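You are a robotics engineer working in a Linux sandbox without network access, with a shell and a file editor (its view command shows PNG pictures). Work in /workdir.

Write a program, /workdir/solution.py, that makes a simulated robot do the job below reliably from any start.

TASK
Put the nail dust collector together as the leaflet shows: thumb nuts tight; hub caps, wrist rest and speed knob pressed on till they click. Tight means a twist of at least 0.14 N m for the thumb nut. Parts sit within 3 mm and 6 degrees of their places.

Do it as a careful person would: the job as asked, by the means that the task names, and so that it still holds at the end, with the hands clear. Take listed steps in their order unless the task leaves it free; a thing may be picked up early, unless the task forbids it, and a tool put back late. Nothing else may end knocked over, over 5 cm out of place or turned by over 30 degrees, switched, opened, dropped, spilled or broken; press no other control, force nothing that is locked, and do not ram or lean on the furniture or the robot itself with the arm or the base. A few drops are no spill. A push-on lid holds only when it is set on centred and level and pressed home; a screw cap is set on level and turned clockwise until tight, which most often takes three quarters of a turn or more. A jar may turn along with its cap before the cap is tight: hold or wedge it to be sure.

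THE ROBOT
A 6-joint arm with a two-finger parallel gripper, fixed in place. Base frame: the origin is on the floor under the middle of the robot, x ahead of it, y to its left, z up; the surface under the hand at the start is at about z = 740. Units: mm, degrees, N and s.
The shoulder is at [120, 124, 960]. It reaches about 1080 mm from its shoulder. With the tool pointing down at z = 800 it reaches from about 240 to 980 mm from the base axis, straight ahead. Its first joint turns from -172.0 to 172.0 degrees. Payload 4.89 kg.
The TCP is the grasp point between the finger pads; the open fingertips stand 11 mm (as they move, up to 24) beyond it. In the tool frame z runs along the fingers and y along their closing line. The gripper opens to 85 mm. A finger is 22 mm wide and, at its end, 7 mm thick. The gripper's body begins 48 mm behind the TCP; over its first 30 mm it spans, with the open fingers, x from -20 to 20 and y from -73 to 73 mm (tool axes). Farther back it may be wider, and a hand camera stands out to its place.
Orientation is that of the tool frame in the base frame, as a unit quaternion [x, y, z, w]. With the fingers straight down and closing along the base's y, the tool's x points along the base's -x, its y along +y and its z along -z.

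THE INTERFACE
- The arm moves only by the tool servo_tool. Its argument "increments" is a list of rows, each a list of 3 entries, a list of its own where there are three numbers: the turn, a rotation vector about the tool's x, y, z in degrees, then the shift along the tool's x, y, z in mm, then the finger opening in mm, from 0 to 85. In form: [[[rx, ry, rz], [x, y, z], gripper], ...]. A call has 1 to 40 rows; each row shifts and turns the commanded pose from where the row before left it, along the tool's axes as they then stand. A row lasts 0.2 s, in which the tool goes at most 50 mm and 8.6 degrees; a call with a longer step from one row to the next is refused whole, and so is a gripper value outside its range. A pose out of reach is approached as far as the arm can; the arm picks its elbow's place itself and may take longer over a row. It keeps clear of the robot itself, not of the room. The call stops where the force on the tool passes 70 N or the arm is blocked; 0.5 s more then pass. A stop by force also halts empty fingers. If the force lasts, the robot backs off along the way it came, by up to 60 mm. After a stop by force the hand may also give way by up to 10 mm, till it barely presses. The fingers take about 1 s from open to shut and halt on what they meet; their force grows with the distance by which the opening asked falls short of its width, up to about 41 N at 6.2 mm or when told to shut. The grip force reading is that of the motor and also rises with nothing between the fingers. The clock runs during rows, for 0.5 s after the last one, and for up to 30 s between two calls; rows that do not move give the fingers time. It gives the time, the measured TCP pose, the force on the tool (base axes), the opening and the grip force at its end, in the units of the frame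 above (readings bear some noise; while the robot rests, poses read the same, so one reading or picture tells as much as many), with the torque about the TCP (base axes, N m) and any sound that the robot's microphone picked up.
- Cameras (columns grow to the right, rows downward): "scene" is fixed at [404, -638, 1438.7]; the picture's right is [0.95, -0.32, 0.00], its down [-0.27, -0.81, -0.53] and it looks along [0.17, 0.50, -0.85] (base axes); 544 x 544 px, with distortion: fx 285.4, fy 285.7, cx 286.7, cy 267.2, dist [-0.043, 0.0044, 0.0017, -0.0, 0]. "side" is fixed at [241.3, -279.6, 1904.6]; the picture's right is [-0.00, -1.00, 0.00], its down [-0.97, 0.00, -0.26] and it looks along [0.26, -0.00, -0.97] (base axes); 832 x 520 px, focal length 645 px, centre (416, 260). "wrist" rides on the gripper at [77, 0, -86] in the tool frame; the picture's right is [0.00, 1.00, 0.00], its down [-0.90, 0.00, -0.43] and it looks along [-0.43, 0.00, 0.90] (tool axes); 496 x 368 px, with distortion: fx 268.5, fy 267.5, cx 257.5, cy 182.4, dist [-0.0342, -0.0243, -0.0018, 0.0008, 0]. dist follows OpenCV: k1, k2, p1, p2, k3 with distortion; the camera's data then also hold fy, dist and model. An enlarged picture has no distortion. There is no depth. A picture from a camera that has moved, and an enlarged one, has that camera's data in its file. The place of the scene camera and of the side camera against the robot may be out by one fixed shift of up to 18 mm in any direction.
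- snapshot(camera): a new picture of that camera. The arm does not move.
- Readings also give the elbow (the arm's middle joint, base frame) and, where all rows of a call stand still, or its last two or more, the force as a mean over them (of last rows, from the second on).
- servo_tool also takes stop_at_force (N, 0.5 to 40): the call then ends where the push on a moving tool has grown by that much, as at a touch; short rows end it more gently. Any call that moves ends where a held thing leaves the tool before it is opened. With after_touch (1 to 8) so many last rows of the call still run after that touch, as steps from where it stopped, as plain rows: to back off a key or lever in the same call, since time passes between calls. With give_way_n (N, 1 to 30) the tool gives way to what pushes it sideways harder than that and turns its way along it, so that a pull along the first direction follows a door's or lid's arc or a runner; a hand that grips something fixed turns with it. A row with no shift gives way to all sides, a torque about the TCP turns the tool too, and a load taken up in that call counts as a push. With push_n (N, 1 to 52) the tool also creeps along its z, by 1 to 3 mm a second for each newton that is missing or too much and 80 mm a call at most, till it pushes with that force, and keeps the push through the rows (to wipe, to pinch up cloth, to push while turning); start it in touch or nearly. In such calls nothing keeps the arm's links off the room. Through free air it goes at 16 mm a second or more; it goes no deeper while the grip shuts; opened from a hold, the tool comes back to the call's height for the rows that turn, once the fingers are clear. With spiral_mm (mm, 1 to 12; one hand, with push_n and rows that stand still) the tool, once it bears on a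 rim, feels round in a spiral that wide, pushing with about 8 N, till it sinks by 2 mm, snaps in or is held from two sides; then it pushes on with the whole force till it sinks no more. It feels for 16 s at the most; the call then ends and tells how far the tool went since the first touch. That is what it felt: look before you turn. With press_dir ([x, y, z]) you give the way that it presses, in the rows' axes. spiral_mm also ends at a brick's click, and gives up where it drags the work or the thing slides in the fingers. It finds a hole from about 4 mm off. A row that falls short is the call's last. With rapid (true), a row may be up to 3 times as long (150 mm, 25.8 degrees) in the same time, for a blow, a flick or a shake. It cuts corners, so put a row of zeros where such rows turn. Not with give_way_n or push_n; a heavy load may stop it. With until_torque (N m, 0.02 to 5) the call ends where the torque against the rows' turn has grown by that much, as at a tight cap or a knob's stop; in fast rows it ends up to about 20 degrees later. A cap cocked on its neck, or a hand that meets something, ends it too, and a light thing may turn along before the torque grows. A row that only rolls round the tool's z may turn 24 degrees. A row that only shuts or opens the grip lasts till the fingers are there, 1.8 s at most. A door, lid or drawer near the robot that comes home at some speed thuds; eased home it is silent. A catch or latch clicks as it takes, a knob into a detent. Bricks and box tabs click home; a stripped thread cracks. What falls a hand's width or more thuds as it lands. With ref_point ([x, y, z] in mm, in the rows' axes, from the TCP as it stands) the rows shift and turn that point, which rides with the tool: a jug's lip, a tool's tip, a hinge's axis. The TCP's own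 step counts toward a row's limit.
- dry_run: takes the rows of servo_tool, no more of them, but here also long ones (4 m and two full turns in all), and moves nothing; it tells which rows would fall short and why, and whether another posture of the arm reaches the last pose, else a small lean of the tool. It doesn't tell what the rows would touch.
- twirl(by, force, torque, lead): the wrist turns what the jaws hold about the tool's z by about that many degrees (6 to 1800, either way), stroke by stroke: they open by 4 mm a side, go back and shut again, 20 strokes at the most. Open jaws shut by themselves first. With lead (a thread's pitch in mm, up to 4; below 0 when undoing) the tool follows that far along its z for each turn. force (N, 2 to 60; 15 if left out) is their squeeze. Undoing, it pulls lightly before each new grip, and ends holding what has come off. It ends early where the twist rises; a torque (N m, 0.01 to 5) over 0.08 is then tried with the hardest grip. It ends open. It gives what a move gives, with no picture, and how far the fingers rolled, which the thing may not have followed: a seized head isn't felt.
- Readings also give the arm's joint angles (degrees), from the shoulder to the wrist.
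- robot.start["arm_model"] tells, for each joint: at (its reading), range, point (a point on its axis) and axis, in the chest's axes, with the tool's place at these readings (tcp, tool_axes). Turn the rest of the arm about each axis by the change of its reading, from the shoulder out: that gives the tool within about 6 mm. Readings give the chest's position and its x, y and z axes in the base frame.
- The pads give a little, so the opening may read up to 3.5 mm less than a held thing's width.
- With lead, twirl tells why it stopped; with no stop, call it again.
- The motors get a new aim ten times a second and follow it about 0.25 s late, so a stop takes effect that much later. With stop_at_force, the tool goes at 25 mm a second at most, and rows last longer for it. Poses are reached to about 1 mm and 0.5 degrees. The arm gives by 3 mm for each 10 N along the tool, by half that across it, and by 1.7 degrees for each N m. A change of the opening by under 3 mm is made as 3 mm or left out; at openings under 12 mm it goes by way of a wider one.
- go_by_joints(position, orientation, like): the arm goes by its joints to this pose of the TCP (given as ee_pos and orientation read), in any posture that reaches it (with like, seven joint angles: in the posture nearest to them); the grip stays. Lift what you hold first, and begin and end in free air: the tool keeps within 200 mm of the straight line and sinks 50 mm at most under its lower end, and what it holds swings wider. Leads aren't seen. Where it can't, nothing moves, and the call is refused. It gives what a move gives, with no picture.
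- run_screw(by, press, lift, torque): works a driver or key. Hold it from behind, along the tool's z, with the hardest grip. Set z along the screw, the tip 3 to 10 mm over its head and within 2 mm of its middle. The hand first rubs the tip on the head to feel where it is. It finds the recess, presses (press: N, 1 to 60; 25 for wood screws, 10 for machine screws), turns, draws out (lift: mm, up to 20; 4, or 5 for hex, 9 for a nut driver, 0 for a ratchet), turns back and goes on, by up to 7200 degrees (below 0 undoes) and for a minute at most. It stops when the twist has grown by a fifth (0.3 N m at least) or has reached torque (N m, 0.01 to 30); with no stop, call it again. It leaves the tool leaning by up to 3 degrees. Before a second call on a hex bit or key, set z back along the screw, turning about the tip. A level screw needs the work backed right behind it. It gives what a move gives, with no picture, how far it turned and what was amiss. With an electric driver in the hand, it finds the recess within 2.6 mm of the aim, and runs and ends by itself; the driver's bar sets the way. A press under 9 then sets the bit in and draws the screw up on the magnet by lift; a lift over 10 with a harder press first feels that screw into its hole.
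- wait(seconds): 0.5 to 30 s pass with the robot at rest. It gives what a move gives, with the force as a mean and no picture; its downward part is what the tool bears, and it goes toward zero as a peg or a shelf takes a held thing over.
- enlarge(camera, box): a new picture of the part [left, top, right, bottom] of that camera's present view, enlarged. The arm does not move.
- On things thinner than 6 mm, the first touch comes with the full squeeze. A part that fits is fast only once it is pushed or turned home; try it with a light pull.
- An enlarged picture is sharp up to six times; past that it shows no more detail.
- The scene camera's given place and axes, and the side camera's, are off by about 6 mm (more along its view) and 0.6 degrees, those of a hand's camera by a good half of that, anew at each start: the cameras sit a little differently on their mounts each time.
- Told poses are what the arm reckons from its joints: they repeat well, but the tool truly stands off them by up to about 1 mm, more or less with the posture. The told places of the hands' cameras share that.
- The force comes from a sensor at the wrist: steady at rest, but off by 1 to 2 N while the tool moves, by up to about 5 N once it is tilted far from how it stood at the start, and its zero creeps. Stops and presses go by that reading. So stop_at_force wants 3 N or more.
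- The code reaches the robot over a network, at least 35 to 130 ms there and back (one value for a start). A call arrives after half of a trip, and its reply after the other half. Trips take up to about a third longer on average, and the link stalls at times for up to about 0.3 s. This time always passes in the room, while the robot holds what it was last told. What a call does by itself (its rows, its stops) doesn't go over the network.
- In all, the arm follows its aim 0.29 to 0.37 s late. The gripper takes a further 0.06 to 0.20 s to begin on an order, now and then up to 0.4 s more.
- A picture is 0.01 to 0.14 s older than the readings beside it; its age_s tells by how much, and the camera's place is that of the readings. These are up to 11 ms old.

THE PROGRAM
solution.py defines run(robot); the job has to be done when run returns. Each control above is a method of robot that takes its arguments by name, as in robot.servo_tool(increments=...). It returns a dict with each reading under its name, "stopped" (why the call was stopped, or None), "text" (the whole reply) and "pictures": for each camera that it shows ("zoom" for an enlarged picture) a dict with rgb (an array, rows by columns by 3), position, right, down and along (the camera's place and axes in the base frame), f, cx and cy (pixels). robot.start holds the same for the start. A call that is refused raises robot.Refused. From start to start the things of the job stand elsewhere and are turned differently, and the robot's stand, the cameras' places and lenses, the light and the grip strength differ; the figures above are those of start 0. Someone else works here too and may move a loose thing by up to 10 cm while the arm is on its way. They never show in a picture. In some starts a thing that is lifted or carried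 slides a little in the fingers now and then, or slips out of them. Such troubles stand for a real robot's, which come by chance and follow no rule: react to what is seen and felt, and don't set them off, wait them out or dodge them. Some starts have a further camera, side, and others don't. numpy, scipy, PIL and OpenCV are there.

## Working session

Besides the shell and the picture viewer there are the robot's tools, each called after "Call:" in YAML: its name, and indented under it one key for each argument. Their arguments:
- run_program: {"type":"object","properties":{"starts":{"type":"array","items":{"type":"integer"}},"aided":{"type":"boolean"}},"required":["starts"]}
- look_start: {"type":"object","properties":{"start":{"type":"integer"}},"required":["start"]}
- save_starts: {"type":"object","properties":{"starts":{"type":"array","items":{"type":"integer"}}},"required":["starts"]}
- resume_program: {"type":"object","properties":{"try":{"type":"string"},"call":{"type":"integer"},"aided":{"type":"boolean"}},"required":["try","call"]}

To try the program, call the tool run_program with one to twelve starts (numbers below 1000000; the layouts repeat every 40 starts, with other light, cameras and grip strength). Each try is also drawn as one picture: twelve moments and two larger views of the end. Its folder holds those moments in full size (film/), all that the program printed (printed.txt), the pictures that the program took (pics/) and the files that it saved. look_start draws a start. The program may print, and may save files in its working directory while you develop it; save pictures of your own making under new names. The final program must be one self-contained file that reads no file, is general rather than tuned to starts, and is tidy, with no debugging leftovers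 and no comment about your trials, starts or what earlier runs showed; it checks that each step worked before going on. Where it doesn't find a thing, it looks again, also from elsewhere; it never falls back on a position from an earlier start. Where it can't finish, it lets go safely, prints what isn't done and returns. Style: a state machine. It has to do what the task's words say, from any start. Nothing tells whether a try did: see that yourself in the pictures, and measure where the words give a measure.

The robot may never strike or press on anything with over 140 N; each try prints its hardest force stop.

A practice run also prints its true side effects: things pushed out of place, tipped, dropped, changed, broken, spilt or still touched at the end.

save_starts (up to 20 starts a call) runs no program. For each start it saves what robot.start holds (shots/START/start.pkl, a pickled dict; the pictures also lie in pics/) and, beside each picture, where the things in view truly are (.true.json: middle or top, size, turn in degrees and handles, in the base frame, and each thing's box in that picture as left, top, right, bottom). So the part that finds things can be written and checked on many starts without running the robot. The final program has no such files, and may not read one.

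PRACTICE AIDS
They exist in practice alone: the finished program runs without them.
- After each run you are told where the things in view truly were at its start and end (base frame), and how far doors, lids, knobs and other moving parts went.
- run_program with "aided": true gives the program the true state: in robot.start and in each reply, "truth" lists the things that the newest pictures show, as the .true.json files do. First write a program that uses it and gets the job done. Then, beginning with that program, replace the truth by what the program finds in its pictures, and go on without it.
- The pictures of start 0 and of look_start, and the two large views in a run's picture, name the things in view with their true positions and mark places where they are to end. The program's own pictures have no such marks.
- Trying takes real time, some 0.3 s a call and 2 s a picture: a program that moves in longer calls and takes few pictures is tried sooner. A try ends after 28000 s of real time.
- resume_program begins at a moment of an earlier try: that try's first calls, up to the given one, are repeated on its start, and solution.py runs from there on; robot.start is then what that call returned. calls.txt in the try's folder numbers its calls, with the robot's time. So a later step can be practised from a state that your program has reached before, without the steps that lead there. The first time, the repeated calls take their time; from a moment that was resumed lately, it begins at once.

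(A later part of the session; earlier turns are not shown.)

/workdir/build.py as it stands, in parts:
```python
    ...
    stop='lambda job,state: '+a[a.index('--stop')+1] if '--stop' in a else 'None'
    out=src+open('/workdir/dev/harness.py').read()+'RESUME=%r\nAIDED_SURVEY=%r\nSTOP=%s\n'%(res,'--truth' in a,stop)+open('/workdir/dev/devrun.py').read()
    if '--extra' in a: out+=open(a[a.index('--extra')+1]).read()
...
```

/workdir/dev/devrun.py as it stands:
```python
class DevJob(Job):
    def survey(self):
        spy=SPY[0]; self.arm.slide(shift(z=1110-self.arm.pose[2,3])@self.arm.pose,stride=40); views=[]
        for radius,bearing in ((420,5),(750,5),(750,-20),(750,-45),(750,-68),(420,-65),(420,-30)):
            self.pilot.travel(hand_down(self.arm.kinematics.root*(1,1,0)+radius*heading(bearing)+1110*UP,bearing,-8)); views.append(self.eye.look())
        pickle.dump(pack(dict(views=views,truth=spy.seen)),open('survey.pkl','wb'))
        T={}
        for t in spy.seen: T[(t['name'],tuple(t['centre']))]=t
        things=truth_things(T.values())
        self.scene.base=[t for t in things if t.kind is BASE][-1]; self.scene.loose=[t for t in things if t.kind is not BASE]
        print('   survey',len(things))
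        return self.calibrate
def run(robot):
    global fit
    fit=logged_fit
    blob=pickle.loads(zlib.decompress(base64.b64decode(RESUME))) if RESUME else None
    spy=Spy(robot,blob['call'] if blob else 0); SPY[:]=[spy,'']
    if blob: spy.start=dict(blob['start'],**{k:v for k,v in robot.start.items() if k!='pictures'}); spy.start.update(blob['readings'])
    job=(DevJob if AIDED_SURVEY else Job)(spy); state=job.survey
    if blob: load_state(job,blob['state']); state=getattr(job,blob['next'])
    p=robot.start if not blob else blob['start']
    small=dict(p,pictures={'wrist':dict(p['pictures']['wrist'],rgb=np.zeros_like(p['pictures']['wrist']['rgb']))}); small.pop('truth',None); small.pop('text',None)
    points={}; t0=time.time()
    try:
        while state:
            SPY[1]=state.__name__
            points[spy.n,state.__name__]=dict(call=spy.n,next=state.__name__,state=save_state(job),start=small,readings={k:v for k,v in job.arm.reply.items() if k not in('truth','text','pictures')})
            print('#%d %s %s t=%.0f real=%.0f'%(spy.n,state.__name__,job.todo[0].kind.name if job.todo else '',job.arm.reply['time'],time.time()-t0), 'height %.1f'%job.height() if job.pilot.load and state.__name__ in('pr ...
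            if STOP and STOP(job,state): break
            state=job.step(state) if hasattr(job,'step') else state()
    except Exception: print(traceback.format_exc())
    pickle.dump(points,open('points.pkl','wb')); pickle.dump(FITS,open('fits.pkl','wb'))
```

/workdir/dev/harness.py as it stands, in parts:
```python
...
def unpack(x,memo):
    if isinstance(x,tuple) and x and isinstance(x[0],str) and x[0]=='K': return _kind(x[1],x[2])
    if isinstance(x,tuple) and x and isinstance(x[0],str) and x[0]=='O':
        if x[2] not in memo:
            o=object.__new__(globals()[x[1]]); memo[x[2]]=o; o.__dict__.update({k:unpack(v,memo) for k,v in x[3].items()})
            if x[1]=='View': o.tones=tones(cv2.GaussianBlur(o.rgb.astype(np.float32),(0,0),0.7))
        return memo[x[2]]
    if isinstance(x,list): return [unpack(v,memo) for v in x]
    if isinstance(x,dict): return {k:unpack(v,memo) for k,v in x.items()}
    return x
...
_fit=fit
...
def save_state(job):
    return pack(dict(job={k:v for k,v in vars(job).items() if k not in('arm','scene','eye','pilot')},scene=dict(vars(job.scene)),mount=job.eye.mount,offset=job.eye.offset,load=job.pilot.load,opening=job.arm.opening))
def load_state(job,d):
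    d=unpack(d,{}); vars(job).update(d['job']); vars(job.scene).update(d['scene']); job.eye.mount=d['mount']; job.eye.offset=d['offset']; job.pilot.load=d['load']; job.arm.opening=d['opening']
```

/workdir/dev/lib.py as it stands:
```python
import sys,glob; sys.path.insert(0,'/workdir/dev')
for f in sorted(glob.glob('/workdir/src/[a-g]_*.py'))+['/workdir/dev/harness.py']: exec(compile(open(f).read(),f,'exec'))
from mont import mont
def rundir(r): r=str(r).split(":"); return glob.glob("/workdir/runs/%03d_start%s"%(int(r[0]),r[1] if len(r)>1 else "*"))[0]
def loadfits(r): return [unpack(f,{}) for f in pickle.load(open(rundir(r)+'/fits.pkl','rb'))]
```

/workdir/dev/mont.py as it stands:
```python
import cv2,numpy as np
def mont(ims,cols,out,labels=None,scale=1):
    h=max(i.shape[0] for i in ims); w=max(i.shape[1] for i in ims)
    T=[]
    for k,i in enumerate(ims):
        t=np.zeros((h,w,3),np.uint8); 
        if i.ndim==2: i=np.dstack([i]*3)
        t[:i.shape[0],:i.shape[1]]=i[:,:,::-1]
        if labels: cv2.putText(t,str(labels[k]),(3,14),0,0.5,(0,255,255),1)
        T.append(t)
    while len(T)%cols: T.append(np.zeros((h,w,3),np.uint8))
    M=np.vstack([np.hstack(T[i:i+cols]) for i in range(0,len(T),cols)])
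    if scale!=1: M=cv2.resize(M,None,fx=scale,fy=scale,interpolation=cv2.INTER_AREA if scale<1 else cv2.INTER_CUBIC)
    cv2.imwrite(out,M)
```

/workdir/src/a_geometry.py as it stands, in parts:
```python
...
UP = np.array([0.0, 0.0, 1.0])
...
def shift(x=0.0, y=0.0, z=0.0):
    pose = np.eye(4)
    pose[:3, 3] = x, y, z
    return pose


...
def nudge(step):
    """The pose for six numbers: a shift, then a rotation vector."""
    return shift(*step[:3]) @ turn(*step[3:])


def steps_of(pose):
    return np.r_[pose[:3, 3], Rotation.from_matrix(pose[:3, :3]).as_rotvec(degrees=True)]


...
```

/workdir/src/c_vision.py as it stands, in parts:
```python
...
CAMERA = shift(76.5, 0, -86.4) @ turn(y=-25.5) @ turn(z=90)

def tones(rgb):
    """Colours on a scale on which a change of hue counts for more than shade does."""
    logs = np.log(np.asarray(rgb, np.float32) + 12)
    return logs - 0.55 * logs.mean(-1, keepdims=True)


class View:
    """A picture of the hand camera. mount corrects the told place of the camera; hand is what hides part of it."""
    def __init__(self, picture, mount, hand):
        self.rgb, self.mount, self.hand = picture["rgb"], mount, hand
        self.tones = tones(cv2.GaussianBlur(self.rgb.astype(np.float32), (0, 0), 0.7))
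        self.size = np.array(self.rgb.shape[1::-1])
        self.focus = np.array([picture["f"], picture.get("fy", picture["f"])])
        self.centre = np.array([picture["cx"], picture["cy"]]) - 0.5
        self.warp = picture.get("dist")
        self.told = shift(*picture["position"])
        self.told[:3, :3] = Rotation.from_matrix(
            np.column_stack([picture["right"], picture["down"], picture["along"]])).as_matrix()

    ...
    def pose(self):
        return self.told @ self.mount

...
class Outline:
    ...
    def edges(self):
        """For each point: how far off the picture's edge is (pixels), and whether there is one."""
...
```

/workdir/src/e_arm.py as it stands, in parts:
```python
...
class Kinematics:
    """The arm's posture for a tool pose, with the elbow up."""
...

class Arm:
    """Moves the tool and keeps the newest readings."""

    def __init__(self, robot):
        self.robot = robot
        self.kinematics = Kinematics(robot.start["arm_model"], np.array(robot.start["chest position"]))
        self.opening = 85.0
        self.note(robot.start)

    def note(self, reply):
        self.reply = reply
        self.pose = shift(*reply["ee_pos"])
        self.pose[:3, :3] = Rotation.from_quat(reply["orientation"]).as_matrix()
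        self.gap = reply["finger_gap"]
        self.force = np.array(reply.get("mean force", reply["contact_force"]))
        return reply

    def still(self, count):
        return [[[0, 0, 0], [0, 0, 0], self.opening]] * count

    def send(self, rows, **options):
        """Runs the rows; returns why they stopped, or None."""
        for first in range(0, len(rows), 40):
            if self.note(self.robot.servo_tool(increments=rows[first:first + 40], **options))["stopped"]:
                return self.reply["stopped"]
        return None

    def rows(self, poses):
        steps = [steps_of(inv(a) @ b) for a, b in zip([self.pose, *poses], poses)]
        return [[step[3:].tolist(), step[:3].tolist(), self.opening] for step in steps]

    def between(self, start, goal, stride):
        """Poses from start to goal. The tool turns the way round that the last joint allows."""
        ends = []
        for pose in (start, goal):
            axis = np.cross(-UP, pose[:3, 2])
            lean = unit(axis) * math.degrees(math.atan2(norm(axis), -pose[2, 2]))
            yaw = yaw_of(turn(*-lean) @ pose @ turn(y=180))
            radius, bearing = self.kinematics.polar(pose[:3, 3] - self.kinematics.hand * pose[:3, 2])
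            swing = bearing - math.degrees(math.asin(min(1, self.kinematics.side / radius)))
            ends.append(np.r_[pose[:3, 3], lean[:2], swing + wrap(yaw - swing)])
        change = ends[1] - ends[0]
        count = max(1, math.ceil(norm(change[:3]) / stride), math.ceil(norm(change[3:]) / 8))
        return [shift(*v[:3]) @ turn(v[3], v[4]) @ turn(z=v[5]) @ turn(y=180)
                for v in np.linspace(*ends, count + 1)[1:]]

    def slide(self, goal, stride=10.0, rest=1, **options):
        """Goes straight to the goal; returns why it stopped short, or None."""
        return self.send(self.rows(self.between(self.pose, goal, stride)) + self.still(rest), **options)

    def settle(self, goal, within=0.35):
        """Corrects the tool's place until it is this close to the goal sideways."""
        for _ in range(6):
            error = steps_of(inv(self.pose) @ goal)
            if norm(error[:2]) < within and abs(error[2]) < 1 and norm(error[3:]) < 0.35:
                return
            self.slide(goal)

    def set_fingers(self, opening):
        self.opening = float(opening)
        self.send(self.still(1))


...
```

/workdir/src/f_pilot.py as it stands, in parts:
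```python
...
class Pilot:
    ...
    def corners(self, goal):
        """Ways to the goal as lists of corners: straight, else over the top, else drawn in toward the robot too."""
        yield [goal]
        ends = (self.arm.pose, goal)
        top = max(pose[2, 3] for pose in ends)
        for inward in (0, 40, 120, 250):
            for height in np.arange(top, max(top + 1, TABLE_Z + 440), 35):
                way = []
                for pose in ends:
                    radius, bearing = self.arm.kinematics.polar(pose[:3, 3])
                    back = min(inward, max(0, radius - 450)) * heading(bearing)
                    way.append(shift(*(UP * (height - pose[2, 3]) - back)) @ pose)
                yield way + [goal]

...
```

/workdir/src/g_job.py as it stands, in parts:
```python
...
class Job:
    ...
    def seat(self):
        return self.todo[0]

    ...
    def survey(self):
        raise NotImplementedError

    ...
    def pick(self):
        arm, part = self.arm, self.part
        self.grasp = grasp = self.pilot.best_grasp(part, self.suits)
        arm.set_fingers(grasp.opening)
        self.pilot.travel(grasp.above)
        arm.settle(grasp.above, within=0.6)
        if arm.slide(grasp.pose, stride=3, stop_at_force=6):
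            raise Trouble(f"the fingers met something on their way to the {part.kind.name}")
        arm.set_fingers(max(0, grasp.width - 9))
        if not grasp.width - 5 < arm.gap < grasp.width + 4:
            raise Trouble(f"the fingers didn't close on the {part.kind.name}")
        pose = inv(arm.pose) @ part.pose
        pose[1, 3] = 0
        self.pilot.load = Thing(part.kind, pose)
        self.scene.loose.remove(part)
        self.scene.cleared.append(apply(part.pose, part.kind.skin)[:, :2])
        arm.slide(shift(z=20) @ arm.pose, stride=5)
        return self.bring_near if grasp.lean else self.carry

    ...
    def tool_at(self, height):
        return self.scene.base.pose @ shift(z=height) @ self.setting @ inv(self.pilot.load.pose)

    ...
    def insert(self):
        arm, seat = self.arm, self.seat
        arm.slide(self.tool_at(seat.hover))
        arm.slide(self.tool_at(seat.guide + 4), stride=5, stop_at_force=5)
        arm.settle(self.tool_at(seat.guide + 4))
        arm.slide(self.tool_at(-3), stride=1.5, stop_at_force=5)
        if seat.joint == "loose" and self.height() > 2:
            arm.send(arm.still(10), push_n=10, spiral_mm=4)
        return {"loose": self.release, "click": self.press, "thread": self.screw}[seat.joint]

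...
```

Call:
run_program:
  starts: [12]
  aided: true

```text
start 12: the program ran to its end; ended at 71 s after 54 calls; force stops 0; side effects: none; picture: runs/012_start12/film.png
truly, at the start (base frame, mm): dust collector base middle [618.0, -242.0, 794.0], turned -76.0 degrees; fan motor middle [397.0, -432.0, 766.0], turned 164.0 degrees; fan rotor middle [457.0, -577.0, 749.0], turned -101.0 degrees; fan motor middle [421.0, -259.0, 766.0], turned 86.0 degrees; fan rotor middle [490.0, -470.0, 749.0], turned -163.0 degrees; fan duct middle [756.0, 78.0, 781.0], turned 110.0 degrees; pleated filter middle [549.0, 22.0, 751.0], turned -71.0 degrees; grille middle [748.0, -573.0, 748.0], turned -92.0 degrees; hub cap middle [370.0, -66.0, 746.0], turned 166.0 degrees; hub cap middle [625.0, -449.0, 746.0], turned -159.0 degrees; thumb nut middle [791.0, -79.0, 746.0], turned -18.0 degrees; thumb nut middle [687.0, -411.0, 746.0], turned -87.0 degrees; thumb nut middle [472.0, -180.0, 746.0], turned 57.0 degrees; thumb nut middle [471.0, -394.0, 746.0], turned 8.0 degrees; wrist rest middle [429.0, -18.0, 767.0], turned -87.0 degrees; speed knob middle [542.0, -659.0, 748.0], turned -168.0 degrees
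truly, at the end (base frame, mm): dust collector base middle [618.0, -242.0, 794.0], turned -76.0 degrees; fan motor middle [397.0, -432.0, 766.0], turned 164.0 degrees; fan rotor middle [457.0, -577.0, 749.0], turned -101.0 degrees; fan motor middle [421.0, -259.0, 766.0], turned 86.0 degrees; fan rotor middle [490.0, -470.0, 749.0], turned -163.0 degrees; fan duct middle [756.0, 78.0, 781.0], turned 110.0 degrees; pleated filter middle [549.0, 22.0, 751.0], turned -71.0 degrees; grille middle [748.0, -573.0, 748.0], turned -92.0 degrees; hub cap middle [370.0, -66.0, 746.0], turned 166.0 degrees; hub cap middle [625.0, -449.0, 746.0], turned -159.0 degrees; thumb nut middle [791.0, -79.0, 746.0], turned -18.0 degrees; thumb nut middle [687.0, -411.0, 746.0], turned -87.0 degrees; thumb nut middle [472.0, -180.0, 746.0], turned 57.0 degrees; thumb nut middle [471.0, -394.0, 746.0], turned 8.0 degrees; wrist rest middle [429.0, -18.0, 767.0], turned -87.0 degrees; speed knob middle [542.0, -659.0, 748.0], turned -168.0 degrees
[ 0.16  0.74  0.1   0.23 -0.04 -0.08]
x-0.2 meas-cmd [ 0.36  0.74  0.1   0.23 -0.04 -0.08]
x-0.2 meas-cmd [ 0.56  0.74  0.1   0.23 -0.04 -0.08]
x-0.2 meas-cmd [ 0.07 -0.28  0.2   0.23 -0.04 -0.08]
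x-0.2 meas-cmd [ 0.3  -0.19  0.1   0.23 -0.04 -0.08]
x-0.2 meas-cmd [ 0.5  -0.19  0.1   0.23 -0.04 -0.08]
x-0.2 meas-cmd [ 0.09  0.46  0.2   0.23 -0.04 -0.08]
x-0.2 meas-cmd [ 0.25  0.37  0.2   0.23 -0.04 -0.08]
x-0.2 meas-cmd [ 0.45  0.37  0.1   0.23 -0.04 -0.08]
ry+0.1 meas-cmd [ 0.45  0.37  0.1   0.23 -0.14 -0.08]
ry+0.1 meas-cmd [ 0.36  0.4   0.1  -0.21 -0.05 -0.08]
ry+0.1 meas-cmd [ 0.42  0.27  0.2  -0.21 -0.15 -0.08]
ry+0.1 meas-cmd [ 0.36  0.4   0.1  -0.21 -0.25 -0.08]
ry+0.1 meas-cmd [ 0.42  0.27  0.1  -0.21 -0.35 -0.08]
ry+0.1 meas-cmd [ 0.2   0.25 -0.1   0.1  -0.04 -0.08]
z down 6 in 1.5 steps meas-cmd [ 0.2   0.44  0.2   0.1  -0.04 -0.08]
z down 6 in 1.5 steps meas-cmd [-0.19  0.13  0.2   0.1  -0.04 -0.08]
z down 6 in 1.5 steps meas-cmd [-0.03  0.15 -0.1   0.1  -0.04 -0.08]
z up/down 5 meas-cmd [-0.06  0.06  0.    0.1  -0.04 -0.08]
z up/down 5 meas-cmd [-0.1  -0.03  0.2   0.1  -0.04 -0.08]
z up/down 5 meas-cmd [-0.22 -0.09 -0.4   0.1  -0.04 -0.08]
z up/down 5, x+0.2 meas-cmd [-0.3   0.82  0.1   0.1  -0.04 -0.08]
z up/down 5, x+0.2 meas-cmd [ 0.49  0.03 -0.49  0.1  -0.04 -0.08]
z up/down 5, x+0.2 meas-cmd [ 0.16 -0.03 -0.19  0.1  -0.04 -0.08]
z up/down 5, x+0.2 meas-cmd [-0.17 -0.09 -0.09  0.1  -0.04 -0.08]
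z up/down 5, x+0.2 meas-cmd [-0.2   0.07 -0.39  0.1  -0.04 -0.08]
z up/down 5, x+0.2 meas-cmd [ 0.09  0.85  0.11  0.1  -0.04 -0.08]
wiggle meas-cmd [ 0.15  0.2   0.21  0.08 -0.15  0.04]
wiggle meas-cmd [-0.31  0.17 -0.3   0.21 -0.06  0.04]
wiggle meas-cmd [-0.05  0.09 -0.21  0.19 -0.17 -0.08]
wiggle meas-cmd [ 0.35  0.39 -0.41  0.21 -0.06  0.04]
wiggle meas-cmd [ 0.26  0.22 -0.02  0.21 -0.06 -0.08]
wiggle meas-cmd [ 0.33 -0.11 -0.23  0.19 -0.17  0.15]
go meas-cmd [-0.62  0.68  0.4   0.08  0.14  0.2 ]
down meas-cmd [-0.54  0.73  0.2   0.08  0.14  0.34]
slow meas-cmd [-0.6   0.23 -0.2   0.08  0.14  0.34]
go meas-cmd [ 0.2  -0.3   0.3  -0.24 -0.08 -0.16]
down meas-cmd [ 0.4  -0.2   0.4  -0.08 -0.08 -0.16]
slow meas-cmd [ 0.6   0.    0.6  -0.08 -0.08 -0.16]
go meas-cmd [-0.2   0.5   0.3   0.23  0.23  0.23]
down meas-cmd [0.1  0.6  0.   0.23 0.23 0.34]
slow meas-cmd [-0.1   0.5   0.2   0.23  0.23  0.23]
go meas-cmd [ 0.52  0.56 -0.5  -0.15 -0.21 -0.08]
down meas-cmd [ 0.15  0.69 -0.3  -0.15 -0.21 -0.08]
slow meas-cmd [ 0.3   0.53 -0.7  -0.15 -0.21 -0.08]
```

```bash
cd /workdir && head -40 runs/012_start12/printed.txt
```

```text
go meas-cmd [ 0.35  0.09  0.2   0.23 -0.04 -0.08]
still meas-cmd [ 0.36  0.4   0.1   0.23 -0.04 -0.08]
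x+0.2 meas-cmd [ 0.16  0.4   0.1   0.23 -0.04 -0.08]
x+0.2 meas-cmd [-0.04  0.4   0.1   0.23 -0.04 -0.08]
x+0.2 meas-cmd [-0.24  0.4   0.1   0.23 -0.04 -0.08]
x+0.2 meas-cmd [ 0.08 -0.21 -0.    0.23 -0.04 -0.08]
x+0.2 meas-cmd [-0.09 -0.12 -0.    0.23 -0.04 -0.08]
x+0.2 meas-cmd [-0.29 -0.12 -0.    0.23 -0.04 -0.08]
x+0.2 meas-cmd [-0.49 -0.12 -0.    0.23 -0.04 -0.08]
x+0.2 meas-cmd [ 0.16  0.74  0.1   0.23 -0.04 -0.08]
x-0.2 meas-cmd [ 0.36  0.74  0.1   0.23 -0.04 -0.08]
x-0.2 meas-cmd [ 0.56  0.74  0.1   0.23 -0.04 -0.08]
x-0.2 meas-cmd [ 0.07 -0.28  0.2   0.23 -0.04 -0.08]
x-0.2 meas-cmd [ 0.3  -0.19  0.1   0.23 -0.04 -0.08]
x-0.2 meas-cmd [ 0.5  -0.19  0.1   0.23 -0.04 -0.08]
x-0.2 meas-cmd [ 0.09  0.46  0.2   0.23 -0.04 -0.08]
x-0.2 meas-cmd [ 0.25  0.37  0.2   0.23 -0.04 -0.08]
x-0.2 meas-cmd [ 0.45  0.37  0.1   0.23 -0.04 -0.08]
ry+0.1 meas-cmd [ 0.45  0.37  0.1   0.23 -0.14 -0.08]
ry+0.1 meas-cmd [ 0.36  0.4   0.1  -0.21 -0.05 -0.08]
ry+0.1 meas-cmd [ 0.42  0.27  0.2  -0.21 -0.15 -0.08]
ry+0.1 meas-cmd [ 0.36  0.4   0.1  -0.21 -0.25 -0.08]
ry+0.1 meas-cmd [ 0.42  0.27  0.1  -0.21 -0.35 -0.08]
ry+0.1 meas-cmd [ 0.2   0.25 -0.1   0.1  -0.04 -0.08]
z down 6 in 1.5 steps meas-cmd [ 0.2   0.44  0.2   0.1  -0.04 -0.08]
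z down 6 in 1.5 steps meas-cmd [-0.19  0.13  0.2   0.1  -0.04 -0.08]
z down 6 in 1.5 steps meas-cmd [-0.03  0.15 -0.1   0.1  -0.04 -0.08]
z up/down 5 meas-cmd [-0.06  0.06  0.    0.1  -0.04 -0.08]
z up/down 5 meas-cmd [-0.1  -0.03  0.2   0.1  -0.04 -0.08]
z up/down 5 meas-cmd [-0.22 -0.09 -0.4   0.1  -0.04 -0.08]
z up/down 5, x+0.2 meas-cmd [-0.3   0.82  0.1   0.1  -0.04 -0.08]
z up/down 5, x+0.2 meas-cmd [ 0.49  0.03 -0.49  0.1  -0.04 -0.08]
z up/down 5, x+0.2 meas-cmd [ 0.16 -0.03 -0.19  0.1  -0.04 -0.08]
z up/down 5, x+0.2 meas-cmd [-0.17 -0.09 -0.09  0.1  -0.04 -0.08]
z up/down 5, x+0.2 meas-cmd [-0.2   0.07 -0.39  0.1  -0.04 -0.08]
z up/down 5, x+0.2 meas-cmd [ 0.09  0.85  0.11  0.1  -0.04 -0.08]
wiggle meas-cmd [ 0.15  0.2   0.21  0.08 -0.15  0.04]
wiggle meas-cmd [-0.31  0.17 -0.3   0.21 -0.06  0.04]
wiggle meas-cmd [-0.05  0.09 -0.21  0.19 -0.17 -0.08]
wiggle meas-cmd [ 0.35  0.39 -0.41  0.21 -0.06  0.04]
```

```bash
cd /workdir && cat > tmp/s1.py <<'E'
exec(open('/workdir/dev/lib.py').read())
ims=[]
for r in ('11:19','11:33'):
    S=unpack(pickle.load(open(rundir(r)+'/survey.pkl','rb')),{}); ims+=[v.rgb for v in S['views']]+[np.zeros((10,10,3),np.uint8)]
mont(ims,4,'tmp/a.png')
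F=loadfits('11:19'); f=F[5]
for sp in ((2.5,2.5,5,.3,.3,4),(2.5,2.5,5,4,2,4)):
    t,q=_fit(f['views'],f['thing'],f['others'],sp); print(q,steps_of(inv(f['thing'].pose)@t.pose).round(1))
print([t for t in f['truth'] if t['name']=='grille'])
E
python3 tmp/s1.py
```

```text
0.825 [-0.8 -0.8 -3.8 -0.2  0.   0.3]
0.84472049689441 [-1.3 -0.9 -3.9 -0.6 -0.2  0.3]
[{'name': 'grille', 'centre': [598.0, -325.0, 898.0], 'size': [238.0, 104.0, 16.0], 'yaw': -91.0, 'tilt': 0, 'foot_top_z': [890.0, 907.0]}]
```

View /workdir/tmp/a.png

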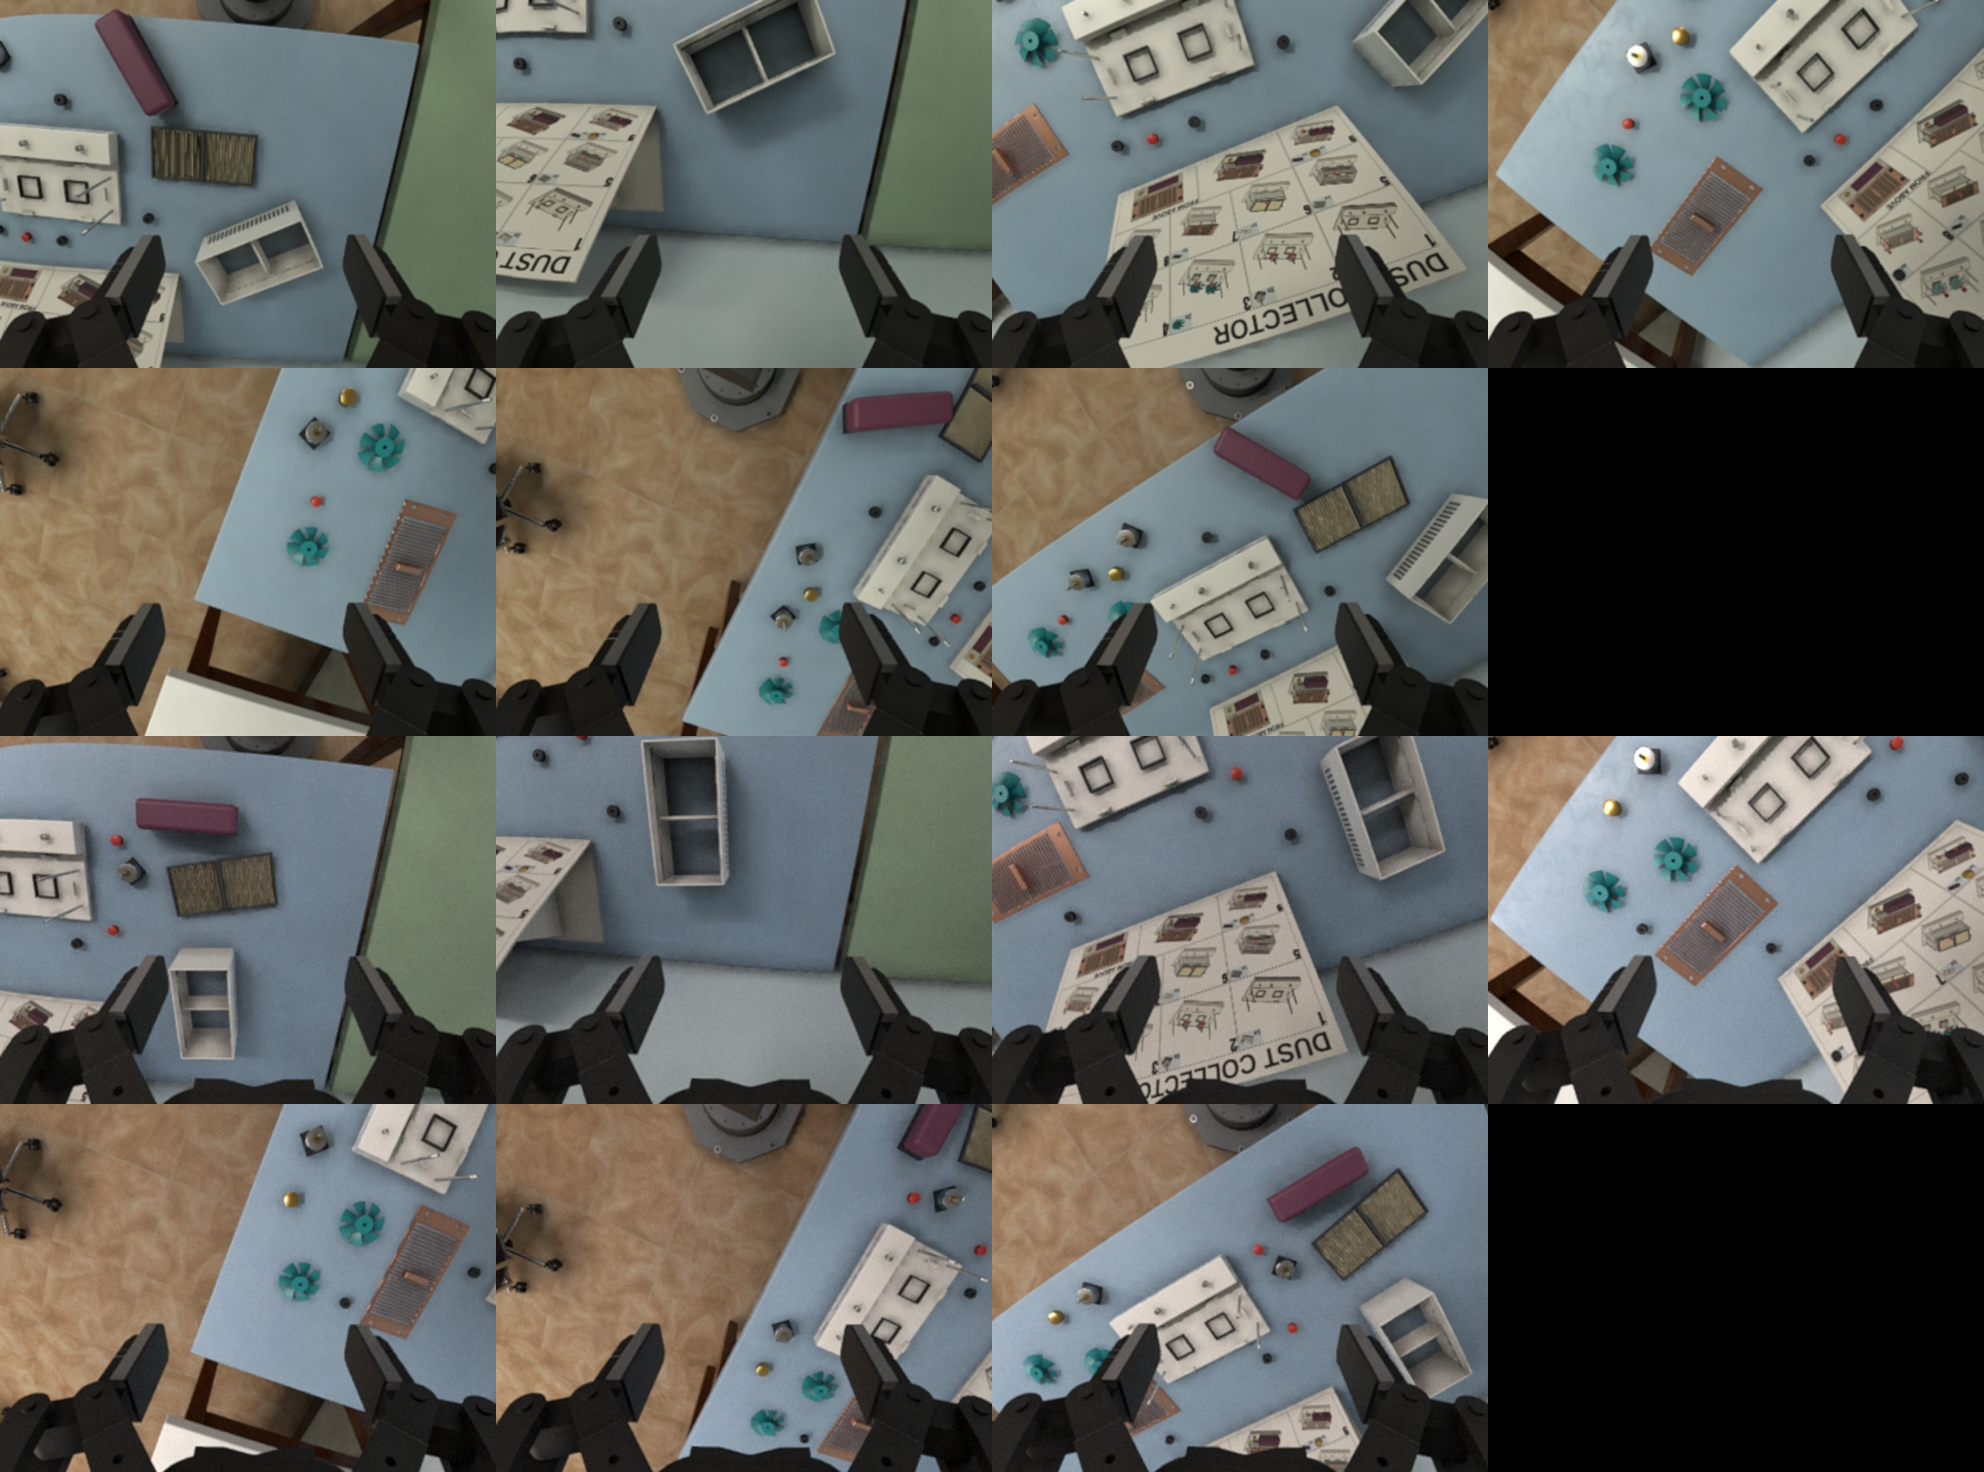

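```bash
cd /workdir && cat > tmp/s2.py <<'E'
exec(open('/workdir/dev/lib.py').read())
A=[]
for s in range(40):
    d=pickle.load(open(f'shots/{s}/start.pkl','rb')); p=d['pictures']['wrist']; v=View(p,np.eye(4),None)
    T=shift(*d['ee_pos']); T[:3,:3]=Rotation.from_quat(d['orientation']).as_matrix()
    A.append(np.r_[steps_of(inv(CAMERA)@inv(T)@v.told),p['f'],p['cx'],p['cy'],p['rgb'].shape[:2],p['dist'][:2],d['ee_pos'],d['chest position']])
A=np.array(A); np.set_printoptions(suppress=True,linewidth=200); print(A.min(0).round(2)); print(A.max(0).round(2))
E
python3 tmp/s2.py
python3 - <<'E'
s=open('/workdir/src/e_arm.py').read()
a=s.index('class Arm:'); b=s.index('    def between(')
s=s[:a]+'''class Arm:
    """Moves the tool and keeps the newest readings. aim is the commanded pose, from which the rows count."""

    def __init__(self, robot):
        self.robot = robot
        self.kinematics = Kinematics(robot.start["arm_model"], np.array(robot.start["chest position"]))
        self.opening, self.aim = 85.0, np.eye(4)
        self.note(robot.start)

    def note(self, reply, trust=1.0):
        """Takes the readings; trust is how far the aim is moved to the pose that was reached."""
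        self.reply = reply
        self.pose = shift(*reply["ee_pos"])
        self.pose[:3, :3] = Rotation.from_quat(reply["orientation"]).as_matrix()
        self.aim = self.aim @ nudge(trust * steps_of(inv(self.aim) @ self.pose))
        self.gap = reply["finger_gap"]
        return reply

    def still(self, count):
        return [[[0, 0, 0], [0, 0, 0], self.opening]] * count

    def send(self, rows, **options):
        """Runs the rows; returns why they stopped, or None."""
        for first in range(0, len(rows), 40):
            some = rows[first:first + 40]
            reply = self.robot.servo_tool(increments=some, **options)
            for rotation, translation, _ in some:
                self.aim = self.aim @ nudge([*translation, *rotation])
            length = sum(norm(row[1]) for row in some)
            self.note(reply, 1.0 if reply["stopped"] or "push_n" in options else min(0.7, 0.25 + length / 800))
            if reply["stopped"]:
                return reply["stopped"]
        return None

    def rows(self, poses):
        steps = [steps_of(inv(a) @ b) for a, b in zip([self.aim, *poses], poses)]
        return [[step[3:].tolist(), step[:3].tolist(), self.opening] for step in steps]

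'''+s[b:]
a=s.index('    def settle('); b=s.index('    def set_fingers')
s=s[:a]+s[b:]
s=s.replace("self.between(self.pose, goal, stride)","self.between(self.aim, goal, stride)")
open('/workdir/src/e_arm.py','w').write(s)
s=open('/workdir/src/f_pilot.py').read()
s=s.replace("ends = (self.arm.pose, goal)","ends = (self.arm.aim, goal)")
open('/workdir/src/f_pilot.py','w').write(s)
s=open('/workdir/src/g_job.py').read()
s=s.replace("        arm.settle(grasp.above, within=0.6)\n","").replace("        arm.settle(self.tool_at(seat.guide + 4))\n","")
open('/workdir/src/g_job.py','w').write(s)
s=open('/workdir/src/c_vision.py').read()
s=s.replace('''def tones(rgb):
    """Colours on a scale on which a change of hue counts for more than shade does."""
    logs = np.log(np.asarray(rgb, np.float32) + 12)
    return logs - 0.55 * logs.mean(-1, keepdims=True)
''','''def tones(rgb, around=None):
    """Colours on a log scale on which a change of hue counts for more than shade does.

    The scale is taken as straight about the colour around, so that it doesn't shift blurred edges.
    """
    rgb = np.asarray(rgb, np.float32) + 12
    around = rgb if around is None else around + 12
    logs = np.log(around) + rgb / around - 1
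    return logs - 0.55 * logs.mean(-1, keepdims=True)
''').replace("self.tones = tones(cv2.GaussianBlur(self.rgb.astype(np.float32), (0, 0), 0.7))","self.tones = tones(*(cv2.GaussianBlur(self.rgb.astype(np.float32), (0, 0), blur) for blur in (0.7, 3.5)))")
open('/workdir/src/c_vision.py','w').write(s)
s=open('/workdir/dev/harness.py').read()
s=s.replace("o.tones=tones(cv2.GaussianBlur(o.rgb.astype(np.float32),(0,0),0.7))","o.tones=tones(*(cv2.GaussianBlur(o.rgb.astype(np.float32),(0,0),b) for b in (0.7,3.5)))")
s=s.replace("opening=job.arm.opening))","opening=job.arm.opening,aim=job.arm.aim))").replace("job.arm.opening=d['opening']","job.arm.opening=d['opening']; job.arm.aim=d['aim']")
open('/workdir/dev/harness.py','w').write(s)
s=open('/workdir/dev/devrun.py').read()
s=s.replace("((420,5),(750,5),(750,-20),(750,-45),(750,-68),(420,-65),(420,-30))","((430,0),(770,0),(770,-23),(770,-46),(560,-55),(430,-28))").replace("1110*UP,bearing,-8)","1110*UP,bearing,0)")
s=s.replace("    global fit\n","    global fit,print\n    import builtins; log=open('log.txt','w',buffering=1); print=lambda *a: builtins.print(*a,file=log)\n")
s=s.replace("print(traceback.format_exc())","print(traceback.format_exc()); builtins.print(traceback.format_exc()[-300:])")
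s=s.replace("    pickle.dump(points","    builtins.print('END #%d'%spy.n,SPY[1],'left',len(job.todo))\n    pickle.dump(points")
open('/workdir/dev/devrun.py','w').write(s)
E
python3 build.py dev --truth --stop "state.__name__=='choose'"
```

```text
[  -0.95   -1.26   -1.07   -0.09   -0.09   -0.1   268.5   257.5   182.4   368.    496.     -0.03   -0.02  114.1  -551.2   985.3    -0.2    -0.3   959.8 ]
[   0.8     0.53   -0.05    0.19    0.13    0.11  268.5   257.5   182.4   368.    496.     -0.03   -0.02  613.3   275.7  1087.1     0.2     0.1   960.2 ]
built 1041 lines
```

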